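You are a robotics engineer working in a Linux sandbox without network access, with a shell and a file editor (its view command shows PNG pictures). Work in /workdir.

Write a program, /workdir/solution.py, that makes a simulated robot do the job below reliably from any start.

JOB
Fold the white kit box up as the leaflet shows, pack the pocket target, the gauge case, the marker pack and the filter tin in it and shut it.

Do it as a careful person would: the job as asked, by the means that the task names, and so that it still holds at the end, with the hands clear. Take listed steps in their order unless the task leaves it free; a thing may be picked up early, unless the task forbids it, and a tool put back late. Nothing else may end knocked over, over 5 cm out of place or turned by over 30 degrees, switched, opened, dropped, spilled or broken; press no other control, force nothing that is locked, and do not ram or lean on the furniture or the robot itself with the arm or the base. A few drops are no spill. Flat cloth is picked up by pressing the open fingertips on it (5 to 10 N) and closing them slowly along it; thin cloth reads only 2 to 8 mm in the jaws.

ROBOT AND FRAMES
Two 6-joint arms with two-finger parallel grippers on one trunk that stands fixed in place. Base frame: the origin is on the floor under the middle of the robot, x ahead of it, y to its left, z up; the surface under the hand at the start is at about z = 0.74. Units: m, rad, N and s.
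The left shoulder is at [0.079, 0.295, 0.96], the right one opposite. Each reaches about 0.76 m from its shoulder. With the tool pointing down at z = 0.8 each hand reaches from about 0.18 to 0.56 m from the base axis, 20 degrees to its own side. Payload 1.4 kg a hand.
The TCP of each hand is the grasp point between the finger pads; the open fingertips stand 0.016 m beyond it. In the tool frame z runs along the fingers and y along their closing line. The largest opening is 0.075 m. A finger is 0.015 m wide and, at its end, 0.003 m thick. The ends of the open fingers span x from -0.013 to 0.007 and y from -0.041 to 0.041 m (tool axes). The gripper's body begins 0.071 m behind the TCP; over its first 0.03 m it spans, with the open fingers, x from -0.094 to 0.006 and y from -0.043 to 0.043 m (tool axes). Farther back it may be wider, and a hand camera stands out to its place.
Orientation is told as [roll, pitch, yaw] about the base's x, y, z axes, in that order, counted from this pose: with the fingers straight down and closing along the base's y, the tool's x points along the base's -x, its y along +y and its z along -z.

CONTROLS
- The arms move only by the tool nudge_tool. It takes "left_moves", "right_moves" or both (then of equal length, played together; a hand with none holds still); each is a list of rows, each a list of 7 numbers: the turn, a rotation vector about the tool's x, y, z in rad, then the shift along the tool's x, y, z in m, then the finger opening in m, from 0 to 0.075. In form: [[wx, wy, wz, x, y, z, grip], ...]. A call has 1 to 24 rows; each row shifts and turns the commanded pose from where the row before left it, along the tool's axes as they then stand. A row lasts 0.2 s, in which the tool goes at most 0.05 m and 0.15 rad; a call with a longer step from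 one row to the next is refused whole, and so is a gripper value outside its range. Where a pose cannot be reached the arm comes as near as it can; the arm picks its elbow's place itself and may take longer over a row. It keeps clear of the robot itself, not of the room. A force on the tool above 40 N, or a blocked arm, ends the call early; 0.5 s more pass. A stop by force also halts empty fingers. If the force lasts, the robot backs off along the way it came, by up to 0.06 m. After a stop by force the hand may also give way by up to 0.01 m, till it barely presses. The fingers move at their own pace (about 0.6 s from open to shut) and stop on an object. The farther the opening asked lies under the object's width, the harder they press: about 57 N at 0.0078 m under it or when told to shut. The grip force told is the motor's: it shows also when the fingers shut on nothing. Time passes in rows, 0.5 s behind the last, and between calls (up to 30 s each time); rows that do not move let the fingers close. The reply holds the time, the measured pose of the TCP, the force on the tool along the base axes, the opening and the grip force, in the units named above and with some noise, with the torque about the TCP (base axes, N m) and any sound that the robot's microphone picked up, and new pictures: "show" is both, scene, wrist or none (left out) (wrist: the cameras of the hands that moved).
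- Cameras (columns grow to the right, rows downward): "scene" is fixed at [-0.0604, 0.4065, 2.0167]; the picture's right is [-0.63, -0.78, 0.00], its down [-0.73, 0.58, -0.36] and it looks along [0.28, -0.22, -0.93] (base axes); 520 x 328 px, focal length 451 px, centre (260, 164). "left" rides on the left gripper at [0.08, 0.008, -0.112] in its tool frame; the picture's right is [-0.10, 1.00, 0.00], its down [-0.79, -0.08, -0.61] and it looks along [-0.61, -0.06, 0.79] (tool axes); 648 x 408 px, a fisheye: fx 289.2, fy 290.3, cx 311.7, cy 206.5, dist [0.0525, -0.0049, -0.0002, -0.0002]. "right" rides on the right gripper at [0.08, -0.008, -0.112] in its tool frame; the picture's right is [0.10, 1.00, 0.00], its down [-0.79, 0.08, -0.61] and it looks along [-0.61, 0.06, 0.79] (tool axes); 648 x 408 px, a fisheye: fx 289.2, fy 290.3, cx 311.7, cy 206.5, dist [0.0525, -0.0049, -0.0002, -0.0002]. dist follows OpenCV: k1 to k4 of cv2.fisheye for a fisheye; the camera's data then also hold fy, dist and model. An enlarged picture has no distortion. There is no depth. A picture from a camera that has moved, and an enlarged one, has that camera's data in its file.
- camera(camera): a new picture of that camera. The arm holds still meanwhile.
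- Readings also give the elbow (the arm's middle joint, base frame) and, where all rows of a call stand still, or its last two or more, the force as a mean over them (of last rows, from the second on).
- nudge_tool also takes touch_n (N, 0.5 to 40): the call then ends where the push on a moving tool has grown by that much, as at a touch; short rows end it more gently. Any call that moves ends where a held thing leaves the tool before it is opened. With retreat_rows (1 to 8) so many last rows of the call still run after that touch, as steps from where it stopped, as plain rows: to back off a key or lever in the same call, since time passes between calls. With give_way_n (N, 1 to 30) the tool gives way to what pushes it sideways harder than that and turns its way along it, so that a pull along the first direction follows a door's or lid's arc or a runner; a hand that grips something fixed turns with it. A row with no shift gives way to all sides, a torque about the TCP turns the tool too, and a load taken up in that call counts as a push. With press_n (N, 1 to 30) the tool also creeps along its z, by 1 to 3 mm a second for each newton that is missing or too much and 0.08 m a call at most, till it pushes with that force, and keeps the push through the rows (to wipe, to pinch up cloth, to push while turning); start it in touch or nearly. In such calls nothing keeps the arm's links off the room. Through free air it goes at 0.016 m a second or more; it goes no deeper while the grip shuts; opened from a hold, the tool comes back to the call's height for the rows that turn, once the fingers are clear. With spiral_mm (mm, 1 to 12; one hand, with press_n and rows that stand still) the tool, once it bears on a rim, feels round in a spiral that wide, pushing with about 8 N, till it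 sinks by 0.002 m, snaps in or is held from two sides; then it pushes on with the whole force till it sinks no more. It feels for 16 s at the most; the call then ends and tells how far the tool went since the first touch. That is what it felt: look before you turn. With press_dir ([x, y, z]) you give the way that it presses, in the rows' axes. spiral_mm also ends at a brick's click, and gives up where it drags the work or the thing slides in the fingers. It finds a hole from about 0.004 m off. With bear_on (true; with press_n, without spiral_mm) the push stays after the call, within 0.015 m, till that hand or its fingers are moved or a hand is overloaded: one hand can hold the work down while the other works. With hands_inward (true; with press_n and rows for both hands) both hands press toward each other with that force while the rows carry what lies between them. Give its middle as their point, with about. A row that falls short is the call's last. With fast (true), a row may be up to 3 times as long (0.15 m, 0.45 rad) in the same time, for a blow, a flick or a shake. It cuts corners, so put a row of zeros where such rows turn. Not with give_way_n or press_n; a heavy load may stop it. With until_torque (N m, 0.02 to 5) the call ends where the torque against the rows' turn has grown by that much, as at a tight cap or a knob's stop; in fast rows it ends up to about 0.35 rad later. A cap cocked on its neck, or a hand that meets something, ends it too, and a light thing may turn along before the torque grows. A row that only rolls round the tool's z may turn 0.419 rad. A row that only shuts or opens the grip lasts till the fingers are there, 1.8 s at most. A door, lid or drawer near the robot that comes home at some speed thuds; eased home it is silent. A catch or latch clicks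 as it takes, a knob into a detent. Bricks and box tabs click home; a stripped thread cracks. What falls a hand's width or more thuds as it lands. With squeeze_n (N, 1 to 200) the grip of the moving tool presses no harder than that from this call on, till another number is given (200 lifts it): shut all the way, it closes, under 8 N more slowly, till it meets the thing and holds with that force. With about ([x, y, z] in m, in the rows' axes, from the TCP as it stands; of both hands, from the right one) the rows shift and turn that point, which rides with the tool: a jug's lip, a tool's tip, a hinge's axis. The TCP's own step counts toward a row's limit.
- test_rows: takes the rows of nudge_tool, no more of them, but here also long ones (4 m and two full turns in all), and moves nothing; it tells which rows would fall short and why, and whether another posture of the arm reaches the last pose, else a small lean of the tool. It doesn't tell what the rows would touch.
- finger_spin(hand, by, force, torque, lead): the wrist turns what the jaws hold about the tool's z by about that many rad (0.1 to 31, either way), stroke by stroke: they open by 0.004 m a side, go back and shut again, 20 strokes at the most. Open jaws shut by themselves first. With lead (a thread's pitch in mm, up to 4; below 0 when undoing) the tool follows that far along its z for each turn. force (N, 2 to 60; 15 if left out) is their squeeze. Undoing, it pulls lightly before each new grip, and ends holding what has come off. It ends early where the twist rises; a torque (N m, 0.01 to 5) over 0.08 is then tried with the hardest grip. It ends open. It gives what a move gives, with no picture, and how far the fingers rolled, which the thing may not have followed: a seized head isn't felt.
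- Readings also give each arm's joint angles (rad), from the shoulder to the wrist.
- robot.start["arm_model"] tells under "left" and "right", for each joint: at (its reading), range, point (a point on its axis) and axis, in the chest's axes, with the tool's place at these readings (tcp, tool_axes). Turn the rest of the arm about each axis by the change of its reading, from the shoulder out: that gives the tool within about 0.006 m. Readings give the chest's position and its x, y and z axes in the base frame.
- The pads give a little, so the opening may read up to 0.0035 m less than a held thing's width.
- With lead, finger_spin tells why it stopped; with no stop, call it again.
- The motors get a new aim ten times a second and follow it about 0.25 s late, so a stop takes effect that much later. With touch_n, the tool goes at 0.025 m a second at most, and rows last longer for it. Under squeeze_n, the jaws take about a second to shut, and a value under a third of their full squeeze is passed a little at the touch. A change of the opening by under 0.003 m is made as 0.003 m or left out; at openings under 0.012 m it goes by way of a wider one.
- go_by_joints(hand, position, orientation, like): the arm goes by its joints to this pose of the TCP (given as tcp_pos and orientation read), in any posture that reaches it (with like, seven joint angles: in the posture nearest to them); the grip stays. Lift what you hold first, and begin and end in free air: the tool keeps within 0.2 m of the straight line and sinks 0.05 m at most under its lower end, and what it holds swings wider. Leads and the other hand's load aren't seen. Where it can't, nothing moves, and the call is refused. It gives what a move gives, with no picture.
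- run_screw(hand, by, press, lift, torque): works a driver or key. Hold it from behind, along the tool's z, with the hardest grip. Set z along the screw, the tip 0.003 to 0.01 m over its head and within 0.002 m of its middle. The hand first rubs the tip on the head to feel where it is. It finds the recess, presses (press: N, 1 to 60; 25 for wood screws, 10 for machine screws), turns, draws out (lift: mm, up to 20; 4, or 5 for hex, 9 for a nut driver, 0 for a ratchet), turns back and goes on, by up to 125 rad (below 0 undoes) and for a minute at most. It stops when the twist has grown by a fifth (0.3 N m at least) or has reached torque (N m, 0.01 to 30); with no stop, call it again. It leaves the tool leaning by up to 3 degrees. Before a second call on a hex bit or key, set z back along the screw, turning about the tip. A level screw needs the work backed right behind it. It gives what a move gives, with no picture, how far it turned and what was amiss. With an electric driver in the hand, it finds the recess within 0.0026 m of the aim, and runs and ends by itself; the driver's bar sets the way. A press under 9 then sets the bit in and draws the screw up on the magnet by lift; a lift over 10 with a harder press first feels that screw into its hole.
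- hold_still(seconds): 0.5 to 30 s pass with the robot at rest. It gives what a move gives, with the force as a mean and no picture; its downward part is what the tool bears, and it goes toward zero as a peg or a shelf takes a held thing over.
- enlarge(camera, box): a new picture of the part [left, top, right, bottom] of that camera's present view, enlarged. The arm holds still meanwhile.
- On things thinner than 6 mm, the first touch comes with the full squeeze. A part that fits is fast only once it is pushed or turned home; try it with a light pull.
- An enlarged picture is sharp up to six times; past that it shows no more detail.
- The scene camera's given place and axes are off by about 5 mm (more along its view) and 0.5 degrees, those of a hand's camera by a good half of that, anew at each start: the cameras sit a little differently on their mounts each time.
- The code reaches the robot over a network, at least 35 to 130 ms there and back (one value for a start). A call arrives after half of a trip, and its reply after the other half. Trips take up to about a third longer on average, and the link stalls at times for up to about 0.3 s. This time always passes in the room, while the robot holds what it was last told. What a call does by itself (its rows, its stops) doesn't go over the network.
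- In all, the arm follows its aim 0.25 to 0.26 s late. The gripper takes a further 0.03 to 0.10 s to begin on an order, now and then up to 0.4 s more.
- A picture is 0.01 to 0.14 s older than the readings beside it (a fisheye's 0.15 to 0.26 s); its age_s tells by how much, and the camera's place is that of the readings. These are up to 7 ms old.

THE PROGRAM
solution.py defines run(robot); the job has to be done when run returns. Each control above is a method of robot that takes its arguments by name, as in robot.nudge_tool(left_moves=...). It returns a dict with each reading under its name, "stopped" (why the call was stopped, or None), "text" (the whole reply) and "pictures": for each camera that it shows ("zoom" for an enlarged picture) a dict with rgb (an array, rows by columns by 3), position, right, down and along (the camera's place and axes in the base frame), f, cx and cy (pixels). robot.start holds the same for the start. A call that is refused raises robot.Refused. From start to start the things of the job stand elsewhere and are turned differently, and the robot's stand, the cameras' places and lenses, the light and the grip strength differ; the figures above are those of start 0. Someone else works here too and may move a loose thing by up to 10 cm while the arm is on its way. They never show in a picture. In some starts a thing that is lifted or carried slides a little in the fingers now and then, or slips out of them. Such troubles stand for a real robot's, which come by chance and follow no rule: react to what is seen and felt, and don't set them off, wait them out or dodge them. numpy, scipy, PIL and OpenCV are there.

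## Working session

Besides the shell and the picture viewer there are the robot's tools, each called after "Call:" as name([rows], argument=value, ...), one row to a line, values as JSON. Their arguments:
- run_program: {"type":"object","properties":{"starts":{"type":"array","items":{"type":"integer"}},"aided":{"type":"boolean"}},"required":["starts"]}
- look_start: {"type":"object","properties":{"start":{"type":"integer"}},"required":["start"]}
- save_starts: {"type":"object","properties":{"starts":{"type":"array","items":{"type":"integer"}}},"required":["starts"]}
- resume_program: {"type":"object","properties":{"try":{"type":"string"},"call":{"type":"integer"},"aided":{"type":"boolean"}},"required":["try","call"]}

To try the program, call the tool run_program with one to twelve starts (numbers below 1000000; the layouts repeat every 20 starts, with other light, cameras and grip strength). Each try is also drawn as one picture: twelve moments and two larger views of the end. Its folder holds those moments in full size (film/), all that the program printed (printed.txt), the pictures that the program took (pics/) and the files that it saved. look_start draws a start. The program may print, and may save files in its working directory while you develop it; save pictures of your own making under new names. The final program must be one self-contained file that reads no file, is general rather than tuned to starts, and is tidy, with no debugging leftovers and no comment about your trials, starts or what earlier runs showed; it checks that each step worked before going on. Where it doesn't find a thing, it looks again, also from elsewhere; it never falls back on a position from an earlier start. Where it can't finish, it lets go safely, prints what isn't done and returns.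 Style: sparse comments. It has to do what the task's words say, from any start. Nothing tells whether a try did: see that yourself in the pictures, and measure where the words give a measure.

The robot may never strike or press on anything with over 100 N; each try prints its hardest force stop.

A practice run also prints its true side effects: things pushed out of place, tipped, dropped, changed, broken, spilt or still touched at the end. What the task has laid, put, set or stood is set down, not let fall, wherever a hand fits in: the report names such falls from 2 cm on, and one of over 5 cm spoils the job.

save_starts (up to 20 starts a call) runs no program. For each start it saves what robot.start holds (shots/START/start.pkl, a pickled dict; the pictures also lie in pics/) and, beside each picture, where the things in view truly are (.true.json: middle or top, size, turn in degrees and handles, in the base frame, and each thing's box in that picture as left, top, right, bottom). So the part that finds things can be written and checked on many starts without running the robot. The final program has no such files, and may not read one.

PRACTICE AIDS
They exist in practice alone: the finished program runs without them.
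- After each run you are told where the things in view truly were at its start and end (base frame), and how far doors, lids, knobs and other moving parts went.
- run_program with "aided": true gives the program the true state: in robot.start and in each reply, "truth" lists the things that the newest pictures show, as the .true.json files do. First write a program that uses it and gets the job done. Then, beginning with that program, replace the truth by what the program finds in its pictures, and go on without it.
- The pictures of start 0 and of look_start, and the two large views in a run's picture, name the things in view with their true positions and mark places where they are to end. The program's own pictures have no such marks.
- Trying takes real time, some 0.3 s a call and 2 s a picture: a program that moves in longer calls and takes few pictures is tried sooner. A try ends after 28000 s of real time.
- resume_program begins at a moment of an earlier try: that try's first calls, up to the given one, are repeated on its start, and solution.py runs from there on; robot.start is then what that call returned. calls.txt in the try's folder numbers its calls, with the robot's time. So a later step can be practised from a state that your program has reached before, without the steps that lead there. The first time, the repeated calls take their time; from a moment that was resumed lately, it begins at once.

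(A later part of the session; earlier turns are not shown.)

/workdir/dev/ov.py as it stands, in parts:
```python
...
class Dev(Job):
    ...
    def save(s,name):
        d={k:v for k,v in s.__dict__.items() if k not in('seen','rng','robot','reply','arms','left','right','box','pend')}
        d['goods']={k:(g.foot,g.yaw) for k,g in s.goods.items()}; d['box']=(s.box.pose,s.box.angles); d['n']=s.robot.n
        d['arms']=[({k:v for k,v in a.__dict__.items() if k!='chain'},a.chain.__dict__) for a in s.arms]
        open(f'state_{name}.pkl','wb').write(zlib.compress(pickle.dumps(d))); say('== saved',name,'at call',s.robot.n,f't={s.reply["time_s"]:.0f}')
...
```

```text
truly, parts that move: white kit box right side turns from 90 (shut) to 0 (open) degrees: 0 at the start, 0 to 155.2 on the way, 89.9 at the end; white kit box back wall turns from 90 (shut) to 0 (open) degrees: -0 at the start, -0.8 to 90.5 on the way, 87.5 at the end; white kit box right back ear turns from 90 (shut) to 0 (open) degrees: 0 at the start, -50 to 155.3 on the way, 89.4 at the end; white kit box front wall turns from 90 (shut) to 0 (open) degrees: -0 at the start, -0.3 to 90.7 on the way, 89.4 at the end; white kit box left side turns from 90 (shut) to 0 (open) degrees: 0 at the start, 0 to 162.5 on the way, 90.1 at the end; white kit box right front ear turns from 90 (shut) to 0 (open) degrees: -0 at the start, -49.7 to 155.2 on the way, 89.6 at the end; white kit box left back ear turns from 90 (shut) to 0 (open) degrees: 0 at the start, -75.3 to 154.8 on the way, 90 at the end; white kit box lid turns from 90 (shut) to 0 (open) degrees: 0 at the start, -0.8 to 94.8 on the way, 93.7 at the end

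start 209: the program ran to its end; ended at 1121 s after 436 calls; force stops 0; side effects: none; picture: runs/121_start209/film.png
truly, at the start (base frame, m): white kit box middle [0.413, 0.218, 0.741], turned -171.0 degrees; pocket target middle [0.343, -0.184, 0.752], turned -90.0 degrees; white kit box inside top [0.414, 0.216, 0.743], turned -171.0 degrees; gauge case middle [0.343, -0.26, 0.754], turned -90.0 degrees; marker pack middle [0.447, -0.184, 0.753], turned -90.0 degrees; filter tin middle [0.447, -0.26, 0.753], turned -90.0 degrees; kit goods tray middle [0.395, -0.222, 0.746], turned -90.0 degrees; white kit box lid flap middle [0.465, -0.095, 0.741], turned to 0.0 degrees (shut 90.0, open 0.0); white kit box right lid wing middle [0.345, -0.016, 0.741], turned to 0.0 degrees (shut 90.0, open 0.0); white kit box right back ear middle [0.317, 0.09, 0.741], turned to 0.0 degrees (shut 90.0, open 0.0); white kit box lid middle [0.449, 0.005, 0.741], turned to 0.0 degrees (shut 90.0, open 0.0); white kit box right side middle [0.299, 0.199, 0.741], turned to 0.0 degrees (shut 90.0, open 0.0); white kit box back wall middle [0.431, 0.109, 0.741], turned to -0.0 degrees (shut 90.0, open 0.0); white kit box right front ear middle [0.281, 0.31, 0.741], turned to -0.0 degrees (shut 90.0, open 0.0); white kit box left lid wing middle [0.553, 0.019, 0.741], turned to 0.0 degrees (shut 90.0, open 0.0); white kit box front wall middle [0.395, 0.327, 0.741], turned to -0.0 degrees (shut 90.0, open 0.0)
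truly, at the end (base frame, m): white kit box middle [0.395, 0.066, 0.741], turned -1.0 degrees; pocket target middle [0.353, 0.101, 0.751], turned -91.0 degrees; white kit box inside top [0.395, 0.067, 0.743], turned -1.0 degrees; marker pack middle [0.348, 0.036, 0.752], turned -90.0 degrees; kit goods tray middle [0.395, -0.222, 0.746], turned -90.0 degrees; white kit box wall top middle [0.394, -0.018, 0.79], turned to 81.9 degrees (shut 90.0, open 0.0); white kit box front wall middle [0.394, -0.021, 0.766], turned to 89.5 degrees (shut 90.0, open 0.0); white kit box inner wall middle [0.394, -0.014, 0.767], turned to 97.2 degrees (shut 90.0, open 0.0); white kit box lid flap middle [0.394, -0.01, 0.763], turned to 85.0 degrees (shut 90.0, open 0.0); white kit box left side middle [0.303, 0.067, 0.766], turned to 89.6 degrees (shut 90.0, open 0.0); white kit box left lid wing middle [0.309, 0.071, 0.767], turned to 93.6 degrees (shut 90.0, open 0.0); white kit box lid middle [0.395, 0.073, 0.786], turned to 94.8 degrees (shut 90.0, open 0.0); white kit box right side middle [0.486, 0.064, 0.766], turned to 90.0 degrees (shut 90.0, open 0.0); white kit box right lid wing middle [0.482, 0.069, 0.767], turned to 90.4 degrees (shut 90.0, open 0.0); white kit box left back ear middle [0.331, 0.15, 0.766], turned to 89.8 degrees (shut 90.0, open 0.0); white kit box back wall middle [0.396, 0.153, 0.766], turned to 87.6 degrees (shut 90.0, open 0.0)
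truly, parts that move: white kit box lid flap turns from 90 (shut) to 0 (open) degrees: 0 at the start, -0.1 to 128.1 on the way, 85 at the end; white kit box right lid wing turns from 90 (shut) to 0 (open) degrees: 0 at the start, 0 to 165.1 on the way, 90.4 at the end; white kit box right back ear turns from 90 (shut) to 0 (open) degrees: 0 at the start, -20.6 to 155.1 on the way, 89.5 at the end; white kit box lid turns from 90 (shut) to 0 (open) degrees: 0 at the start, -0.3 to 94.8 on the way, 94.8 at the end; white kit box right side turns from 90 (shut) to 0 (open) degrees: 0 at the start, 0 to 145.2 on the way, 90 at the end; white kit box back wall turns from 90 (shut) to 0 (open) degrees: -0 at the start, -1.2 to 88.8 on the way, 87.6 at the end; white kit box right front ear turns from 90 (shut) to 0 (open) degrees: -0 at the start, -20.3 to 155 on the way, 89.6 at the end; white kit box left lid wing turns from 90 (shut) to 0 (open) degrees: 0 at the start, 0 to 168 on the way, 93.6 at the end
```

```bash
cd /workdir/runs; for d in 121_*; do echo "$d: $(wc -c < $d/printed.txt) bytes: $(head -c 200 $d/printed.txt)"; done; ls 121_start203 | head; ls 121_start203/film | head -30; ls 121_start203/pics | tail -8; head -5 121_start203/calls.txt; tail -5 121_start203/calls.txt
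```

```text
121_start200: 0 bytes: 
121_start201: 0 bytes: 
121_start202: 0 bytes: 
121_start203: 0 bytes: 
121_start204: 0 bytes: 
121_start205: 0 bytes: 
121_start206: 0 bytes: 
121_start207: 0 bytes: 
121_start208: 0 bytes: 
121_start209: 0 bytes: 
calls.txt
film
film.png
pics
printed.txt
solution.py
00_0s.png
01_38s.png
02_77s.png
03_116s.png
04_171s.png
05_247s.png
06_391s.png
07_544s.png
08_713s.png
09_837s.png
10_981s.png
11_1128s.png
468_right.json
468_right.png
500_right.json
500_right.png
501_right.json
501_right.png
502_right.json
502_right.png
1 0.8 s go_by_joints
2 2.0 s nudge_tool
3 3.3 s nudge_tool
4 5.6 s nudge_tool
5 8.8 s nudge_tool
445 1118.7 s nudge_tool
446 1123.5 s go_by_joints
447 1124.3 s nudge_tool
448 1125.1 s go_by_joints
449 1127.5 s nudge_tool
```

View /workdir/runs/121_start203/film.png

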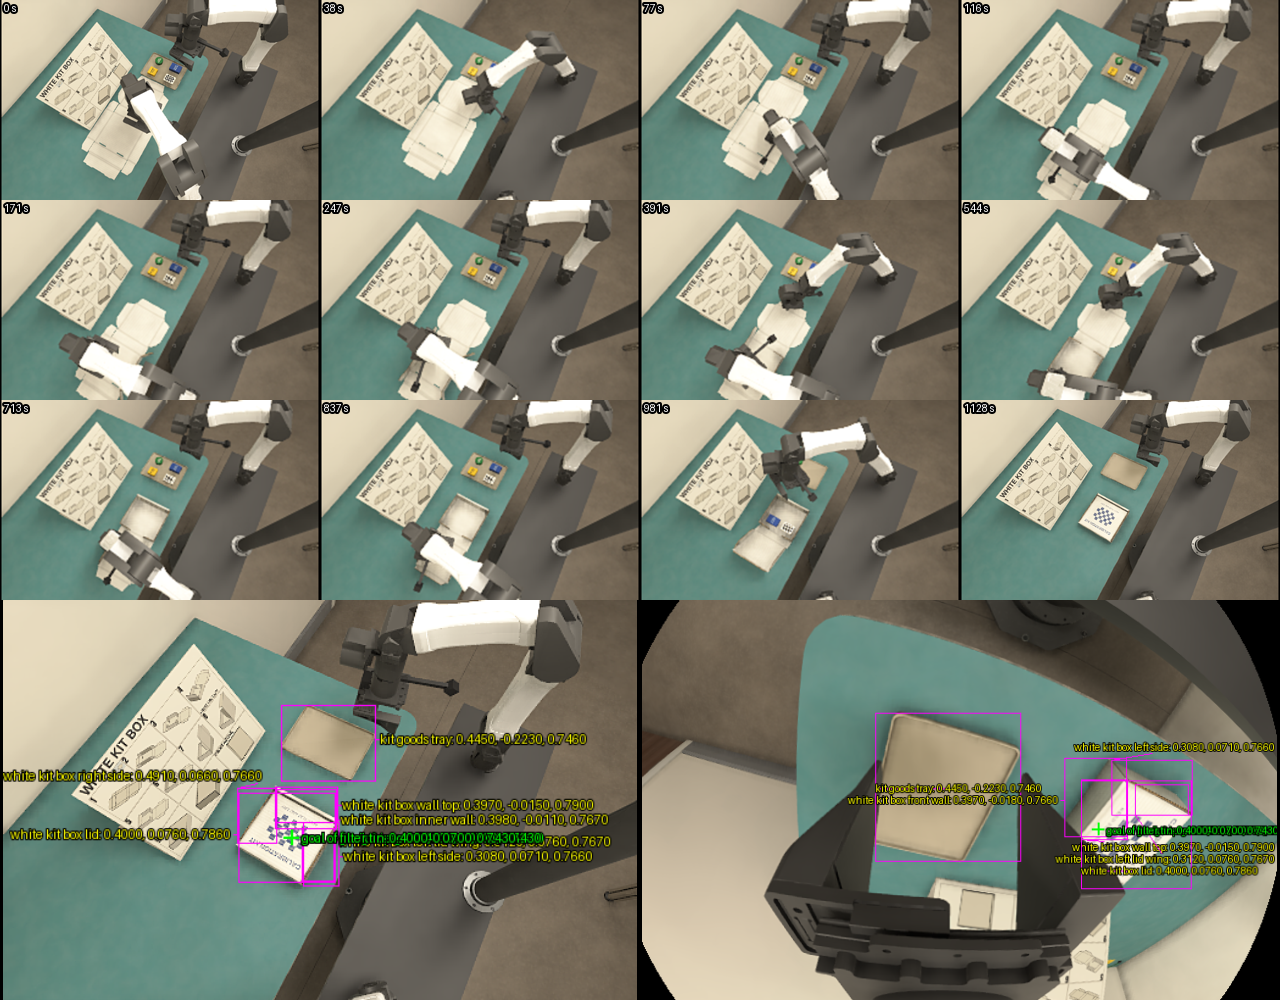

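```bash
cd /workdir/runs; cat > /workdir/dev/sheet.py <<'E'
import sys,glob,re,os
from PIL import Image,ImageDraw
ds=sorted(glob.glob(f'/workdir/runs/{sys.argv[1]}_*'))
W,H=324,204
cols=4; rows=(len(ds)+1)//2
S=Image.new('RGB',(W*cols,H*rows))
for i,d in enumerate(ds):
    p=sorted(glob.glob(d+'/pics/*_right.png'),key=lambda f:int(os.path.basename(f).split('_')[0]))
    n=[int(os.path.basename(f).split('_')[0]) for f in p]
    k=len(n)-1
    while n[k]-n[k-1]<12: k-=1
    j=k-1
    while n[j]-n[j-1]==1 and k-j<3: j-=1
    a=Image.open(p[j]).convert('RGB').resize((W,H))
    f=sorted(glob.glob(d+'/film/*.png'))[-1]
    b=Image.open(f).convert('RGB'); w,h=b.size
    b=b.crop((int(w*.2),int(h*.1),int(w*.8),int(h*.7))).resize((W,H))
    for m,im in enumerate((a,b)):
        ImageDraw.Draw(im).text((3,3),d.split('start')[1],fill='red')
        S.paste(im,(((i%2)*2+m)*W,(i//2)*H))
S.save('/tmp/sheet.png')
E
python3 /workdir/dev/sheet.py 121
```

```text
(no output)
```

View /tmp/sheet.png

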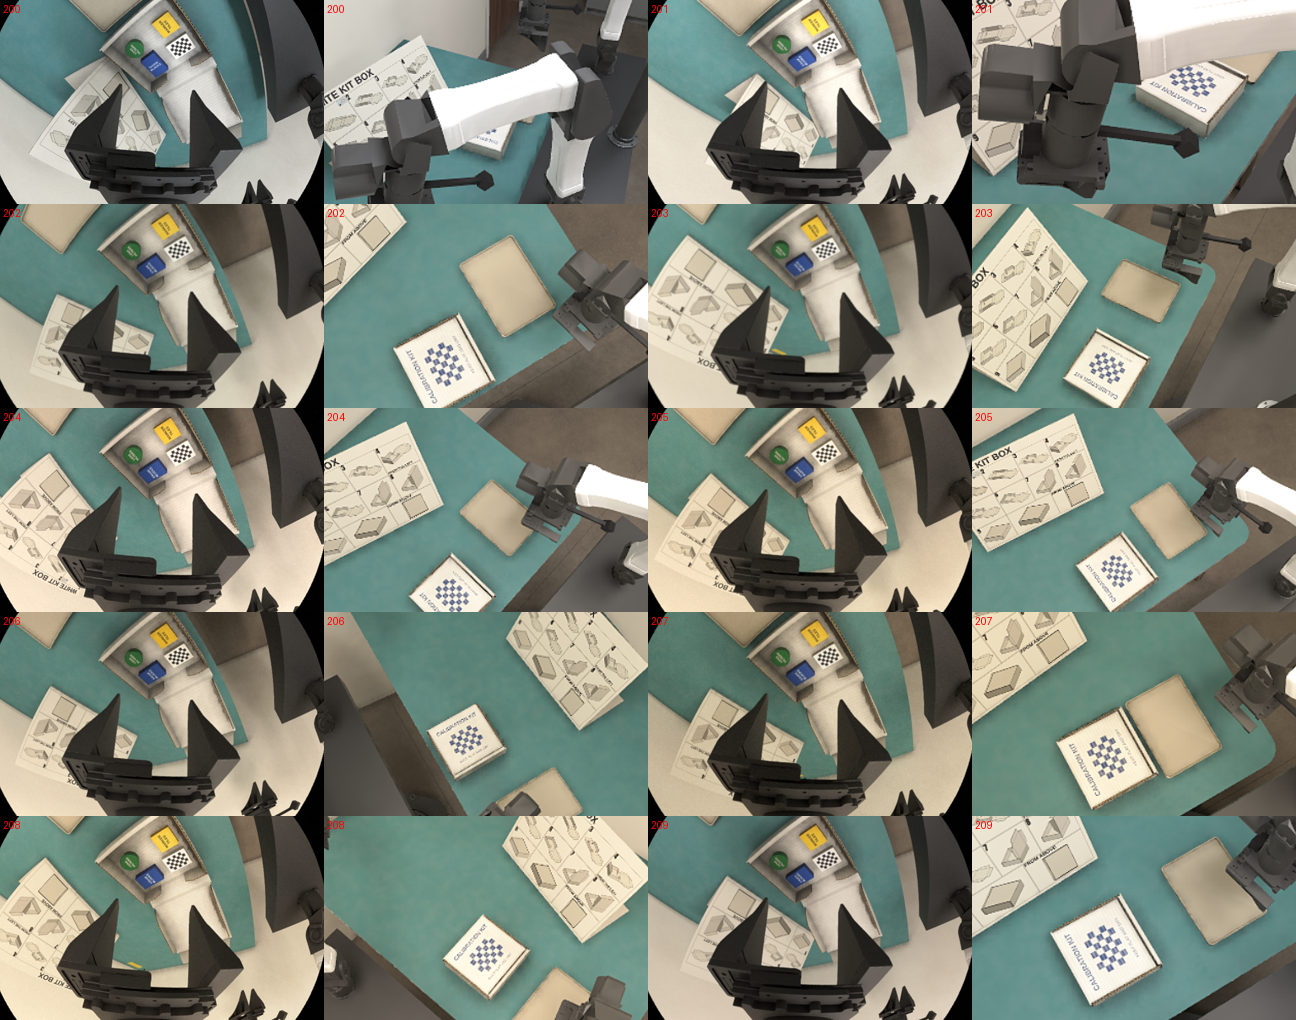

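Call:
run_program(starts=[210,211,212,213,214,215,216,217,218,219], aided=false)

```text
start 210: the program ran to its end; ended at 1249 s after 498 calls; force stops 1, the hardest at 40 N; side effects: none; picture: runs/122_start210/film.png
truly, at the start (base frame, m): white kit box middle [0.439, 0.117, 0.741], turned 170.0 degrees; pocket target middle [0.393, -0.284, 0.752], turned -90.0 degrees; white kit box inside top [0.439, 0.115, 0.743], turned 170.0 degrees; gauge case middle [0.393, -0.36, 0.754], turned -90.0 degrees; marker pack middle [0.497, -0.284, 0.753], turned -90.0 degrees; filter tin middle [0.497, -0.36, 0.753], turned -90.0 degrees; white kit box right back ear middle [0.306, 0.029, 0.741], turned to 0.0 degrees (shut 90.0, open 0.0); kit goods tray middle [0.445, -0.322, 0.746], turned -90.0 degrees; white kit box right side middle [0.325, 0.137, 0.741], turned to 0.0 degrees (shut 90.0, open 0.0); white kit box lid flap middle [0.383, -0.196, 0.741], turned to 0.0 degrees (shut 90.0, open 0.0); white kit box right lid wing middle [0.296, -0.08, 0.741], turned to 0.0 degrees (shut 90.0, open 0.0); white kit box back wall middle [0.419, 0.008, 0.741], turned to -0.0 degrees (shut 90.0, open 0.0); white kit box lid middle [0.401, -0.096, 0.741], turned to 0.0 degrees (shut 90.0, open 0.0); white kit box right front ear middle [0.346, 0.248, 0.741], turned to -0.0 degrees (shut 90.0, open 0.0); white kit box left lid wing middle [0.504, -0.118, 0.741], turned to 0.0 degrees (shut 90.0, open 0.0); white kit box front wall middle [0.459, 0.226, 0.741], turned to -0.0 degrees (shut 90.0, open 0.0)
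truly, at the end (base frame, m): white kit box middle [0.397, 0.06, 0.741], turned -1.0 degrees; white kit box inside top [0.397, 0.062, 0.743], turned -1.0 degrees; kit goods tray middle [0.445, -0.322, 0.746], turned -90.0 degrees; white kit box wall top middle [0.396, -0.023, 0.79], turned to 87.1 degrees (shut 90.0, open 0.0); white kit box front wall middle [0.396, -0.027, 0.766], turned to 89.4 degrees (shut 90.0, open 0.0); white kit box inner wall middle [0.396, -0.02, 0.766], turned to 92.0 degrees (shut 90.0, open 0.0); white kit box lid flap middle [0.396, -0.015, 0.763], turned to 84.9 degrees (shut 90.0, open 0.0); white kit box left side middle [0.306, 0.062, 0.766], turned to 89.6 degrees (shut 90.0, open 0.0); white kit box left lid wing middle [0.311, 0.066, 0.767], turned to 93.6 degrees (shut 90.0, open 0.0); white kit box lid middle [0.397, 0.067, 0.786], turned to 94.8 degrees (shut 90.0, open 0.0); white kit box right lid wing middle [0.482, 0.064, 0.768], turned to 95.7 degrees (shut 90.0, open 0.0); white kit box right side middle [0.489, 0.059, 0.766], turned to 90.2 degrees (shut 90.0, open 0.0); white kit box left back ear middle [0.334, 0.145, 0.766], turned to 89.6 degrees (shut 90.0, open 0.0)
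truly, parts that move: white kit box right back ear turns from 90 (shut) to 0 (open) degrees: 0 at the start, -44.9 to 155.5 on the way, 89.6 at the end; white kit box right side turns from 90 (shut) to 0 (open) degrees: 0 at the start, 0 to 153.6 on the way, 90.2 at the end; white kit box lid flap turns from 90 (shut) to 0 (open) degrees: 0 at the start, -0.1 to 128 on the way, 84.9 at the end; white kit box right lid wing turns from 90 (shut) to 0 (open) degrees: 0 at the start, 0 to 172 on the way, 95.7 at the end; white kit box back wall turns from 90 (shut) to 0 (open) degrees: -0 at the start, -0.8 to 90.5 on the way, 90.5 at the end; white kit box lid turns from 90 (shut) to 0 (open) degrees: 0 at the start, -0.7 to 94.8 on the way, 94.8 at the end; white kit box right front ear turns from 90 (shut) to 0 (open) degrees: -0 at the start, -44.6 to 155.3 on the way, 89.6 at the end; white kit box left lid wing turns from 90 (shut) to 0 (open) degrees: 0 at the start, 0 to 169.3 on the way, 93.6 at the end

start 211: the program ran to its end; ended at 1414 s after 583 calls; force stops 1, the hardest at 40 N; side effects: kit tray was pushed out of place; picture: runs/122_start211/film.png
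truly, at the start (base frame, m): white kit box middle [0.432, 0.195, 0.741], turned 169.0 degrees; pocket target middle [0.393, -0.234, 0.752], turned -90.0 degrees; white kit box inside top [0.432, 0.193, 0.743], turned 169.0 degrees; gauge case middle [0.393, -0.31, 0.754], turned -90.0 degrees; marker pack middle [0.497, -0.234, 0.753], turned -90.0 degrees; filter tin middle [0.497, -0.31, 0.753], turned -90.0 degrees; white kit box right lid wing middle [0.287, -0.001, 0.741], turned to 0.0 degrees (shut 90.0, open 0.0); white kit box right back ear middle [0.298, 0.108, 0.741], turned to 0.0 degrees (shut 90.0, open 0.0); white kit box lid middle [0.391, -0.018, 0.741], turned to 0.0 degrees (shut 90.0, open 0.0); white kit box back wall middle [0.411, 0.086, 0.741], turned to -0.0 degrees (shut 90.0, open 0.0); white kit box right side middle [0.319, 0.217, 0.741], turned to 0.0 degrees (shut 90.0, open 0.0); white kit box lid flap middle [0.372, -0.117, 0.741], turned to 0.0 degrees (shut 90.0, open 0.0); white kit box left lid wing middle [0.495, -0.041, 0.741], turned to 0.0 degrees (shut 90.0, open 0.0); white kit box left back ear middle [0.525, 0.065, 0.741], turned to 0.0 degrees (shut 90.0, open 0.0); white kit box right front ear middle [0.34, 0.327, 0.741], turned to -0.0 degrees (shut 90.0, open 0.0); white kit box left side middle [0.546, 0.173, 0.741], turned to 0.0 degrees (shut 90.0, open 0.0)
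truly, at the end (base frame, m): white kit box middle [0.375, 0.064, 0.741], turned 0.0 degrees; white kit box inside top [0.375, 0.066, 0.743], turned 0.0 degrees; kit goods tray middle [0.328, -0.119, 0.746], turned -91.0 degrees; white kit box wall top middle [0.375, -0.019, 0.79], turned to 86.5 degrees (shut 90.0, open 0.0); white kit box front wall middle [0.375, -0.023, 0.766], turned to 89.4 degrees (shut 90.0, open 0.0); white kit box inner wall middle [0.375, -0.016, 0.766], turned to 92.7 degrees (shut 90.0, open 0.0); white kit box lid flap middle [0.375, -0.011, 0.763], turned to 85.0 degrees (shut 90.0, open 0.0); white kit box left side middle [0.284, 0.064, 0.766], turned to 89.6 degrees (shut 90.0, open 0.0); white kit box left lid wing middle [0.29, 0.069, 0.768], turned to 94.0 degrees (shut 90.0, open 0.0); white kit box lid middle [0.375, 0.071, 0.786], turned to 94.7 degrees (shut 90.0, open 0.0); white kit box right side middle [0.467, 0.064, 0.766], turned to 89.9 degrees (shut 90.0, open 0.0); white kit box right lid wing middle [0.462, 0.068, 0.767], turned to 91.0 degrees (shut 90.0, open 0.0); white kit box left back ear middle [0.311, 0.148, 0.766], turned to 89.7 degrees (shut 90.0, open 0.0)
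truly, parts that move: white kit box right lid wing turns from 90 (shut) to 0 (open) degrees: 0 at the start, 0 to 165.6 on the way, 91 at the end; white kit box right back ear turns from 90 (shut) to 0 (open) degrees: 0 at the start, -54.3 to 155.5 on the way, 89.5 at the end; white kit box lid turns from 90 (shut) to 0 (open) degrees: 0 at the start, -0.2 to 94.8 on the way, 94.7 at the end; white kit box back wall turns from 90 (shut) to 0 (open) degrees: -0 at the start, -0.9 to 89.3 on the way, 87.6 at the end; white kit box right side turns from 90 (shut) to 0 (open) degrees: 0 at the start, 0 to 156.6 on the way, 89.9 at the end; white kit box lid flap turns from 90 (shut) to 0 (open) degrees: 0 at the start, -0.1 to 128.7 on the way, 85 at the end; white kit box left lid wing turns from 90 (shut) to 0 (open) degrees: 0 at the start, 0 to 168.2 on the way, 94 at the end; white kit box left back ear turns from 90 (shut) to 0 (open) degrees: 0 at the start, -77.2 to 153.8 on the way, 89.7 at the end

start 212: the program ran to its end; ended at 1684 s after 677 calls; force stops 0; side effects: none; picture: runs/122_start212/film.png
truly, at the start (base frame, m): white kit box middle [0.35, 0.171, 0.741], turned 173.0 degrees; pocket target middle [0.293, -0.234, 0.752], turned -90.0 degrees; white kit box inside top [0.35, 0.169, 0.743], turned 173.0 degrees; gauge case middle [0.293, -0.31, 0.754], turned -90.0 degrees; marker pack middle [0.397, -0.234, 0.753], turned -90.0 degrees; filter tin middle [0.397, -0.31, 0.753], turned -90.0 degrees; kit goods tray middle [0.345, -0.272, 0.746], turned -90.0 degrees; white kit box right back ear middle [0.222, 0.075, 0.741], turned to 0.0 degrees (shut 90.0, open 0.0); white kit box back wall middle [0.337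, 0.061, 0.741], turned to -0.0 degrees (shut 90.0, open 0.0); white kit box right lid wing middle [0.219, -0.035, 0.741], turned to 0.0 degrees (shut 90.0, open 0.0); white kit box lid middle [0.325, -0.044, 0.741], turned to 0.0 degrees (shut 90.0, open 0.0); white kit box lid flap middle [0.313, -0.144, 0.741], turned to 0.0 degrees (shut 90.0, open 0.0); white kit box right side middle [0.235, 0.184, 0.741], turned to 0.0 degrees (shut 90.0, open 0.0); white kit box left back ear middle [0.452, 0.048, 0.741], turned to 0.0 degrees (shut 90.0, open 0.0); white kit box left lid wing middle [0.429, -0.06, 0.741], turned to 0.0 degrees (shut 90.0, open 0.0); white kit box left side middle [0.465, 0.157, 0.741], turned to 0.0 degrees (shut 90.0, open 0.0)
truly, at the end (base frame, m): white kit box middle [0.384, 0.069, 0.741], turned -1.0 degrees; pocket target middle [0.345, 0.106, 0.751], turned -92.0 degrees; white kit box inside top [0.384, 0.071, 0.743], turned -1.0 degrees; gauge case middle [0.293, -0.31, 0.754], turned -90.0 degrees; marker pack middle [0.397, -0.234, 0.753], turned -90.0 degrees; filter tin middle [0.397, -0.31, 0.753], turned -90.0 degrees; kit goods tray middle [0.345, -0.272, 0.746], turned -90.0 degrees; white kit box lid flap middle [0.389, 0.319, 0.896], turned to 47.4 degrees (shut 90.0, open 0.0); white kit box left lid wing middle [0.302, 0.247, 0.841], turned to 95.4 degrees (shut 90.0, open 0.0); white kit box wall top middle [0.383, -0.014, 0.79], turned to 87.3 degrees (shut 90.0, open 0.0); white kit box front wall middle [0.383, -0.018, 0.766], turned to 89.4 degrees (shut 90.0, open 0.0); white kit box lid middle [0.388, 0.255, 0.824], turned to -0.4 degrees (shut 90.0, open 0.0); white kit box inner wall middle [0.383, -0.011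, 0.766], turned to 91.8 degrees (shut 90.0, open 0.0); white kit box right lid wing middle [0.474, 0.244, 0.841], turned to 92.0 degrees (shut 90.0, open 0.0); white kit box left side middle [0.293, 0.071, 0.766], turned to 90.0 degrees (shut 90.0, open 0.0)
truly, parts that move: white kit box right back ear turns from 90 (shut) to 0 (open) degrees: 0 at the start, -78.8 to 155.6 on the way, 89.8 at the end; white kit box back wall turns from 90 (shut) to 0 (open) degrees: -0 at the start, -0.9 to 90.3 on the way, 40 at the end; white kit box right lid wing turns from 90 (shut) to 0 (open) degrees: 0 at the start, 0 to 167.1 on the way, 92 at the end; white kit box lid turns from 90 (shut) to 0 (open) degrees: 0 at the start, -1 to 8.4 on the way, -0.4 at the end; white kit box lid flap turns from 90 (shut) to 0 (open) degrees: 0 at the start, -0.1 to 127.6 on the way, 47.4 at the end; white kit box right side turns from 90 (shut) to 0 (open) degrees: 0 at the start, 0 to 163.1 on the way, 90.5 at the end; white kit box left back ear turns from 90 (shut) to 0 (open) degrees: 0 at the start, -78.4 to 154.6 on the way, 89.8 at the end; white kit box left lid wing turns from 90 (shut) to 0 (open) degrees: 0 at the start, 0 to 169 on the way, 95.4 at the end
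Not done: the gauge case is not in the box

start 213: the program ran to its end; ended at 1113 s after 445 calls; force stops 0; side effects: none; picture: runs/122_start213/film.png
truly, at the start (base frame, m): white kit box middle [0.402, 0.173, 0.741], turned 176.0 degrees; pocket target middle [0.343, -0.234, 0.752], turned -90.0 degrees; white kit box inside top [0.402, 0.171, 0.743], turned 176.0 degrees; gauge case middle [0.343, -0.31, 0.754], turned -90.0 degrees; marker pack middle [0.447, -0.234, 0.753], turned -90.0 degrees; filter tin middle [0.447, -0.31, 0.753], turned -90.0 degrees; white kit box right back ear middle [0.278, 0.072, 0.741], turned to 0.0 degrees (shut 90.0, open 0.0); white kit box right lid wing middle [0.28, -0.038, 0.741], turned to 0.0 degrees (shut 90.0, open 0.0); white kit box back wall middle [0.393, 0.062, 0.741], turned to -0.0 degrees (shut 90.0, open 0.0); white kit box lid middle [0.385, -0.043, 0.741], turned to 0.0 degrees (shut 90.0, open 0.0); white kit box right side middle [0.287, 0.182, 0.741], turned to 0.0 degrees (shut 90.0, open 0.0); kit goods tray middle [0.395, -0.272, 0.746], turned -90.0 degrees; white kit box lid flap middle [0.377, -0.144, 0.741], turned to 0.0 degrees (shut 90.0, open 0.0); white kit box left lid wing middle [0.49, -0.054, 0.741], turned to 0.0 degrees (shut 90.0, open 0.0); white kit box left back ear middle [0.509, 0.054, 0.741], turned to 0.0 degrees (shut 90.0, open 0.0); white kit box right front ear middle [0.296, 0.294, 0.741], turned to -0.0 degrees (shut 90.0, open 0.0)
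truly, at the end (base frame, m): white kit box middle [0.388, 0.065, 0.741], turned -2.0 degrees; pocket target middle [0.348, 0.101, 0.751], turned -92.0 degrees; white kit box inside top [0.388, 0.067, 0.743], turned -2.0 degrees; kit goods tray middle [0.395, -0.272, 0.746], turned -90.0 degrees; white kit box wall top middle [0.386, -0.018, 0.79], turned to 82.6 degrees (shut 90.0, open 0.0); white kit box front wall middle [0.385, -0.021, 0.766], turned to 89.4 degrees (shut 90.0, open 0.0); white kit box inner wall middle [0.386, -0.014, 0.767], turned to 96.4 degrees (shut 90.0, open 0.0); white kit box lid flap middle [0.386, -0.01, 0.763], turned to 85.0 degrees (shut 90.0, open 0.0); white kit box left side middle [0.297, 0.069, 0.766], turned to 89.6 degrees (shut 90.0, open 0.0); white kit box left lid wing middle [0.303, 0.073, 0.767], turned to 93.1 degrees (shut 90.0, open 0.0); white kit box lid middle [0.389, 0.072, 0.786], turned to 94.8 degrees (shut 90.0, open 0.0); white kit box right side middle [0.48, 0.062, 0.766], turned to 89.6 degrees (shut 90.0, open 0.0); white kit box right lid wing middle [0.474, 0.067, 0.768], turned to 94.2 degrees (shut 90.0, open 0.0); white kit box left back ear middle [0.327, 0.151, 0.766], turned to 89.6 degrees (shut 90.0, open 0.0); white kit box back wall middle [0.391, 0.153, 0.766], turned to 87.5 degrees (shut 90.0, open 0.0)
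truly, parts that move: white kit box right back ear turns from 90 (shut) to 0 (open) degrees: 0 at the start, -28 to 155.1 on the way, 89.5 at the end; white kit box right lid wing turns from 90 (shut) to 0 (open) degrees: 0 at the start, 0 to 171.4 on the way, 94.2 at the end; white kit box back wall turns from 90 (shut) to 0 (open) degrees: -0 at the start, -1 to 90.5 on the way, 87.5 at the end; white kit box lid turns from 90 (shut) to 0 (open) degrees: 0 at the start, -0.3 to 94.8 on the way, 94.8 at the end; white kit box right side turns from 90 (shut) to 0 (open) degrees: 0 at the start, 0 to 148.2 on the way, 89.6 at the end; white kit box lid flap turns from 90 (shut) to 0 (open) degrees: 0 at the start, -0.1 to 127.8 on the way, 85 at the end; white kit box left lid wing turns from 90 (shut) to 0 (open) degrees: 0 at the start, 0 to 166.5 on the way, 93.1 at the end; white kit box left back ear turns from 90 (shut) to 0 (open) degrees: 0 at the start, -73.5 to 153.8 on the way, 89.6 at the end

start 214: the program ran to its end; ended at 1256 s after 506 calls; force stops 0; side effects: none; picture: runs/122_start214/film.png
truly, at the start (base frame, m): white kit box middle [0.406, 0.167, 0.741], turned 173.0 degrees; pocket target middle [0.343, -0.234, 0.752], turned -90.0 degrees; white kit box inside top [0.405, 0.165, 0.743], turned 173.0 degrees; gauge case middle [0.343, -0.31, 0.754], turned -90.0 degrees; marker pack middle [0.447, -0.234, 0.753], turned -90.0 degrees; filter tin middle [0.447, -0.31, 0.753], turned -90.0 degrees; white kit box right back ear middle [0.278, 0.071, 0.741], turned to 0.0 degrees (shut 90.0, open 0.0); white kit box right lid wing middle [0.275, -0.039, 0.741], turned to 0.0 degrees (shut 90.0, open 0.0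); white kit box back wall middle [0.393, 0.057, 0.741], turned to -0.0 degrees (shut 90.0, open 0.0); white kit box lid middle [0.38, -0.048, 0.741], turned to 0.0 degrees (shut 90.0, open 0.0); white kit box right side middle [0.291, 0.18, 0.741], turned to 0.0 degrees (shut 90.0, open 0.0); white kit box lid flap middle [0.369, -0.148, 0.741], turned to 0.0 degrees (shut 90.0, open 0.0); white kit box left lid wing middle [0.485, -0.064, 0.741], turned to 0.0 degrees (shut 90.0, open 0.0); white kit box left back ear middle [0.507, 0.044, 0.741], turned to 0.0 degrees (shut 90.0, open 0.0); white kit box right front ear middle [0.304, 0.292, 0.741], turned to -0.0 degrees (shut 90.0, open 0.0); white kit box left side middle [0.52, 0.153, 0.741], turned to 0.0 degrees (shut 90.0, open 0.0)
truly, at the end (base frame, m): white kit box middle [0.38, 0.062, 0.741], turned -1.0 degrees; white kit box inside top [0.38, 0.064, 0.743], turned -1.0 degrees; kit goods tray middle [0.395, -0.272, 0.746], turned -90.0 degrees; white kit box wall top middle [0.378, -0.022, 0.79], turned to 86.8 degrees (shut 90.0, open 0.0); white kit box front wall middle [0.378, -0.025, 0.766], turned to 89.4 degrees (shut 90.0, open 0.0); white kit box inner wall middle [0.378, -0.018, 0.766], turned to 92.3 degrees (shut 90.0, open 0.0); white kit box lid flap middle [0.378, -0.013, 0.763], turned to 84.9 degrees (shut 90.0, open 0.0); white kit box left side middle [0.288, 0.064, 0.766], turned to 89.6 degrees (shut 90.0, open 0.0); white kit box left lid wing middle [0.294, 0.068, 0.767], turned to 92.6 degrees (shut 90.0, open 0.0); white kit box lid middle [0.38, 0.069, 0.786], turned to 94.8 degrees (shut 90.0, open 0.0); white kit box right lid wing middle [0.465, 0.065, 0.768], turned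 to 95.3 degrees (shut 90.0, open 0.0); white kit box right side middle [0.471, 0.06, 0.766], turned to 90.1 degrees (shut 90.0, open 0.0); white kit box left back ear middle [0.317, 0.147, 0.766], turned to 89.5 degrees (shut 90.0, open 0.0); white kit box back wall middle [0.381, 0.149, 0.766], turned to 87.5 degrees (shut 90.0, open 0.0)
truly, parts that move: white kit box right back ear turns from 90 (shut) to 0 (open) degrees: 0 at the start, -52.2 to 154.8 on the way, 89.4 at the end; white kit box right lid wing turns from 90 (shut) to 0 (open) degrees: 0 at the start, 0 to 171.3 on the way, 95.3 at the end; white kit box back wall turns from 90 (shut) to 0 (open) degrees: -0 at the start, -1.4 to 90.5 on the way, 87.5 at the end; white kit box lid turns from 90 (shut) to 0 (open) degrees: 0 at the start, -0.3 to 94.8 on the way, 94.8 at the end; white kit box right side turns from 90 (shut) to 0 (open) degrees: 0 at the start, 0 to 155.9 on the way, 90.1 at the end; white kit box lid flap turns from 90 (shut) to 0 (open) degrees: 0 at the start, -0.1 to 128.2 on the way, 84.9 at the end; white kit box left lid wing turns from 90 (shut) to 0 (open) degrees: 0 at the start, 0 to 166.9 on the way, 92.6 at the end; white kit box left back ear turns from 90 (shut) to 0 (open) degrees: 0 at the start, -74.8 to 155.4 on the way, 89.5 at the end

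start 215: the program ran to its end; ended at 1444 s after 607 calls; force stops 2, the hardest at 40 N; side effects: none; picture: runs/122_start215/film.png
truly, at the start (base frame, m): white kit box middle [0.436, 0.157, 0.741], turned 168.0 degrees; pocket target middle [0.393, -0.234, 0.752], turned -90.0 degrees; white kit box inside top [0.436, 0.156, 0.743], turned 168.0 degrees; gauge case middle [0.393, -0.31, 0.754], turned -90.0 degrees; marker pack middle [0.497, -0.234, 0.753], turned -90.0 degrees; filter tin middle [0.497, -0.31, 0.753], turned -90.0 degrees; white kit box right lid wing middle [0.288, -0.036, 0.741], turned to 0.0 degrees (shut 90.0, open 0.0); white kit box right back ear middle [0.301, 0.073, 0.741], turned to 0.0 degrees (shut 90.0, open 0.0); white kit box lid middle [0.392, -0.054, 0.741], turned to 0.0 degrees (shut 90.0, open 0.0); white kit box back wall middle [0.413, 0.049, 0.741], turned to -0.0 degrees (shut 90.0, open 0.0); white kit box lid flap middle [0.371, -0.153, 0.741], turned to 0.0 degrees (shut 90.0, open 0.0); white kit box right side middle [0.323, 0.181, 0.741], turned to 0.0 degrees (shut 90.0, open 0.0); kit goods tray middle [0.445, -0.272, 0.746], turned -90.0 degrees; white kit box left lid wing middle [0.495, -0.079, 0.741], turned to 0.0 degrees (shut 90.0, open 0.0); white kit box left back ear middle [0.527, 0.026, 0.741], turned to 0.0 degrees (shut 90.0, open 0.0); white kit box right front ear middle [0.346, 0.291, 0.741], turned to -0.0 degrees (shut 90.0, open 0.0)
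truly, at the end (base frame, m): white kit box middle [0.375, 0.068, 0.742], turned -1.0 degrees; pocket target middle [0.393, -0.234, 0.752], turned -90.0 degrees; white kit box inside top [0.375, 0.07, 0.743], turned -1.0 degrees; gauge case middle [0.393, -0.31, 0.754], turned -90.0 degrees; marker pack middle [0.497, -0.234, 0.753], turned -90.0 degrees; filter tin middle [0.497, -0.31, 0.753], turned -90.0 degrees; white kit box left lid wing middle [0.274, 0.289, 0.747], turned to 18.8 degrees (shut 90.0, open 0.0); white kit box lid middle [0.378, 0.284, 0.741], turned to 0.3 degrees (shut 90.0, open 0.0); white kit box left back ear middle [0.311, 0.153, 0.766], turned to 88.1 degrees (shut 90.0, open 0.0); white kit box lid flap middle [0.38, 0.385, 0.742], turned to 0.7 degrees (shut 90.0, open 0.0); white kit box back wall middle [0.377, 0.179, 0.742], turned to -0.3 degrees (shut 90.0, open 0.0); white kit box right lid wing middle [0.464, 0.286, 0.76], turned to 95.3 degrees (shut 90.0, open 0.0); white kit box right back ear middle [0.441, 0.151, 0.766], turned to 88.1 degrees (shut 90.0, open 0.0); white kit box left side middle [0.283, 0.069, 0.766], turned to 89.0 degrees (shut 90.0, open 0.0); kit goods tray middle [0.445, -0.272, 0.746], turned -90.0 degrees; white kit box wall top middle [0.374, -0.016, 0.79], turned to 84.5 degrees (shut 90.0, open 0.0)
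truly, parts that move: white kit box right lid wing turns from 90 (shut) to 0 (open) degrees: 0 at the start, 0 to 170.1 on the way, 95.3 at the end; white kit box right back ear turns from 90 (shut) to 0 (open) degrees: 0 at the start, -17.8 to 155.1 on the way, 88.1 at the end; white kit box lid turns from 90 (shut) to 0 (open) degrees: 0 at the start, -0.2 to 0.3 on the way, 0.3 at the end; white kit box back wall turns from 90 (shut) to 0 (open) degrees: -0 at the start, -1.3 to 0.4 on the way, -0.3 at the end; white kit box lid flap turns from 90 (shut) to 0 (open) degrees: 0 at the start, -0.1 to 0.7 on the way, 0.7 at the end; white kit box right side turns from 90 (shut) to 0 (open) degrees: 0 at the start, 0 to 144 on the way, 89.8 at the end; white kit box left lid wing turns from 90 (shut) to 0 (open) degrees: 0 at the start, 0 to 41.6 on the way, 18.8 at the end; white kit box left back ear turns from 90 (shut) to 0 (open) degrees: 0 at the start, -77.3 to 154.4 on the way, 88.1 at the end
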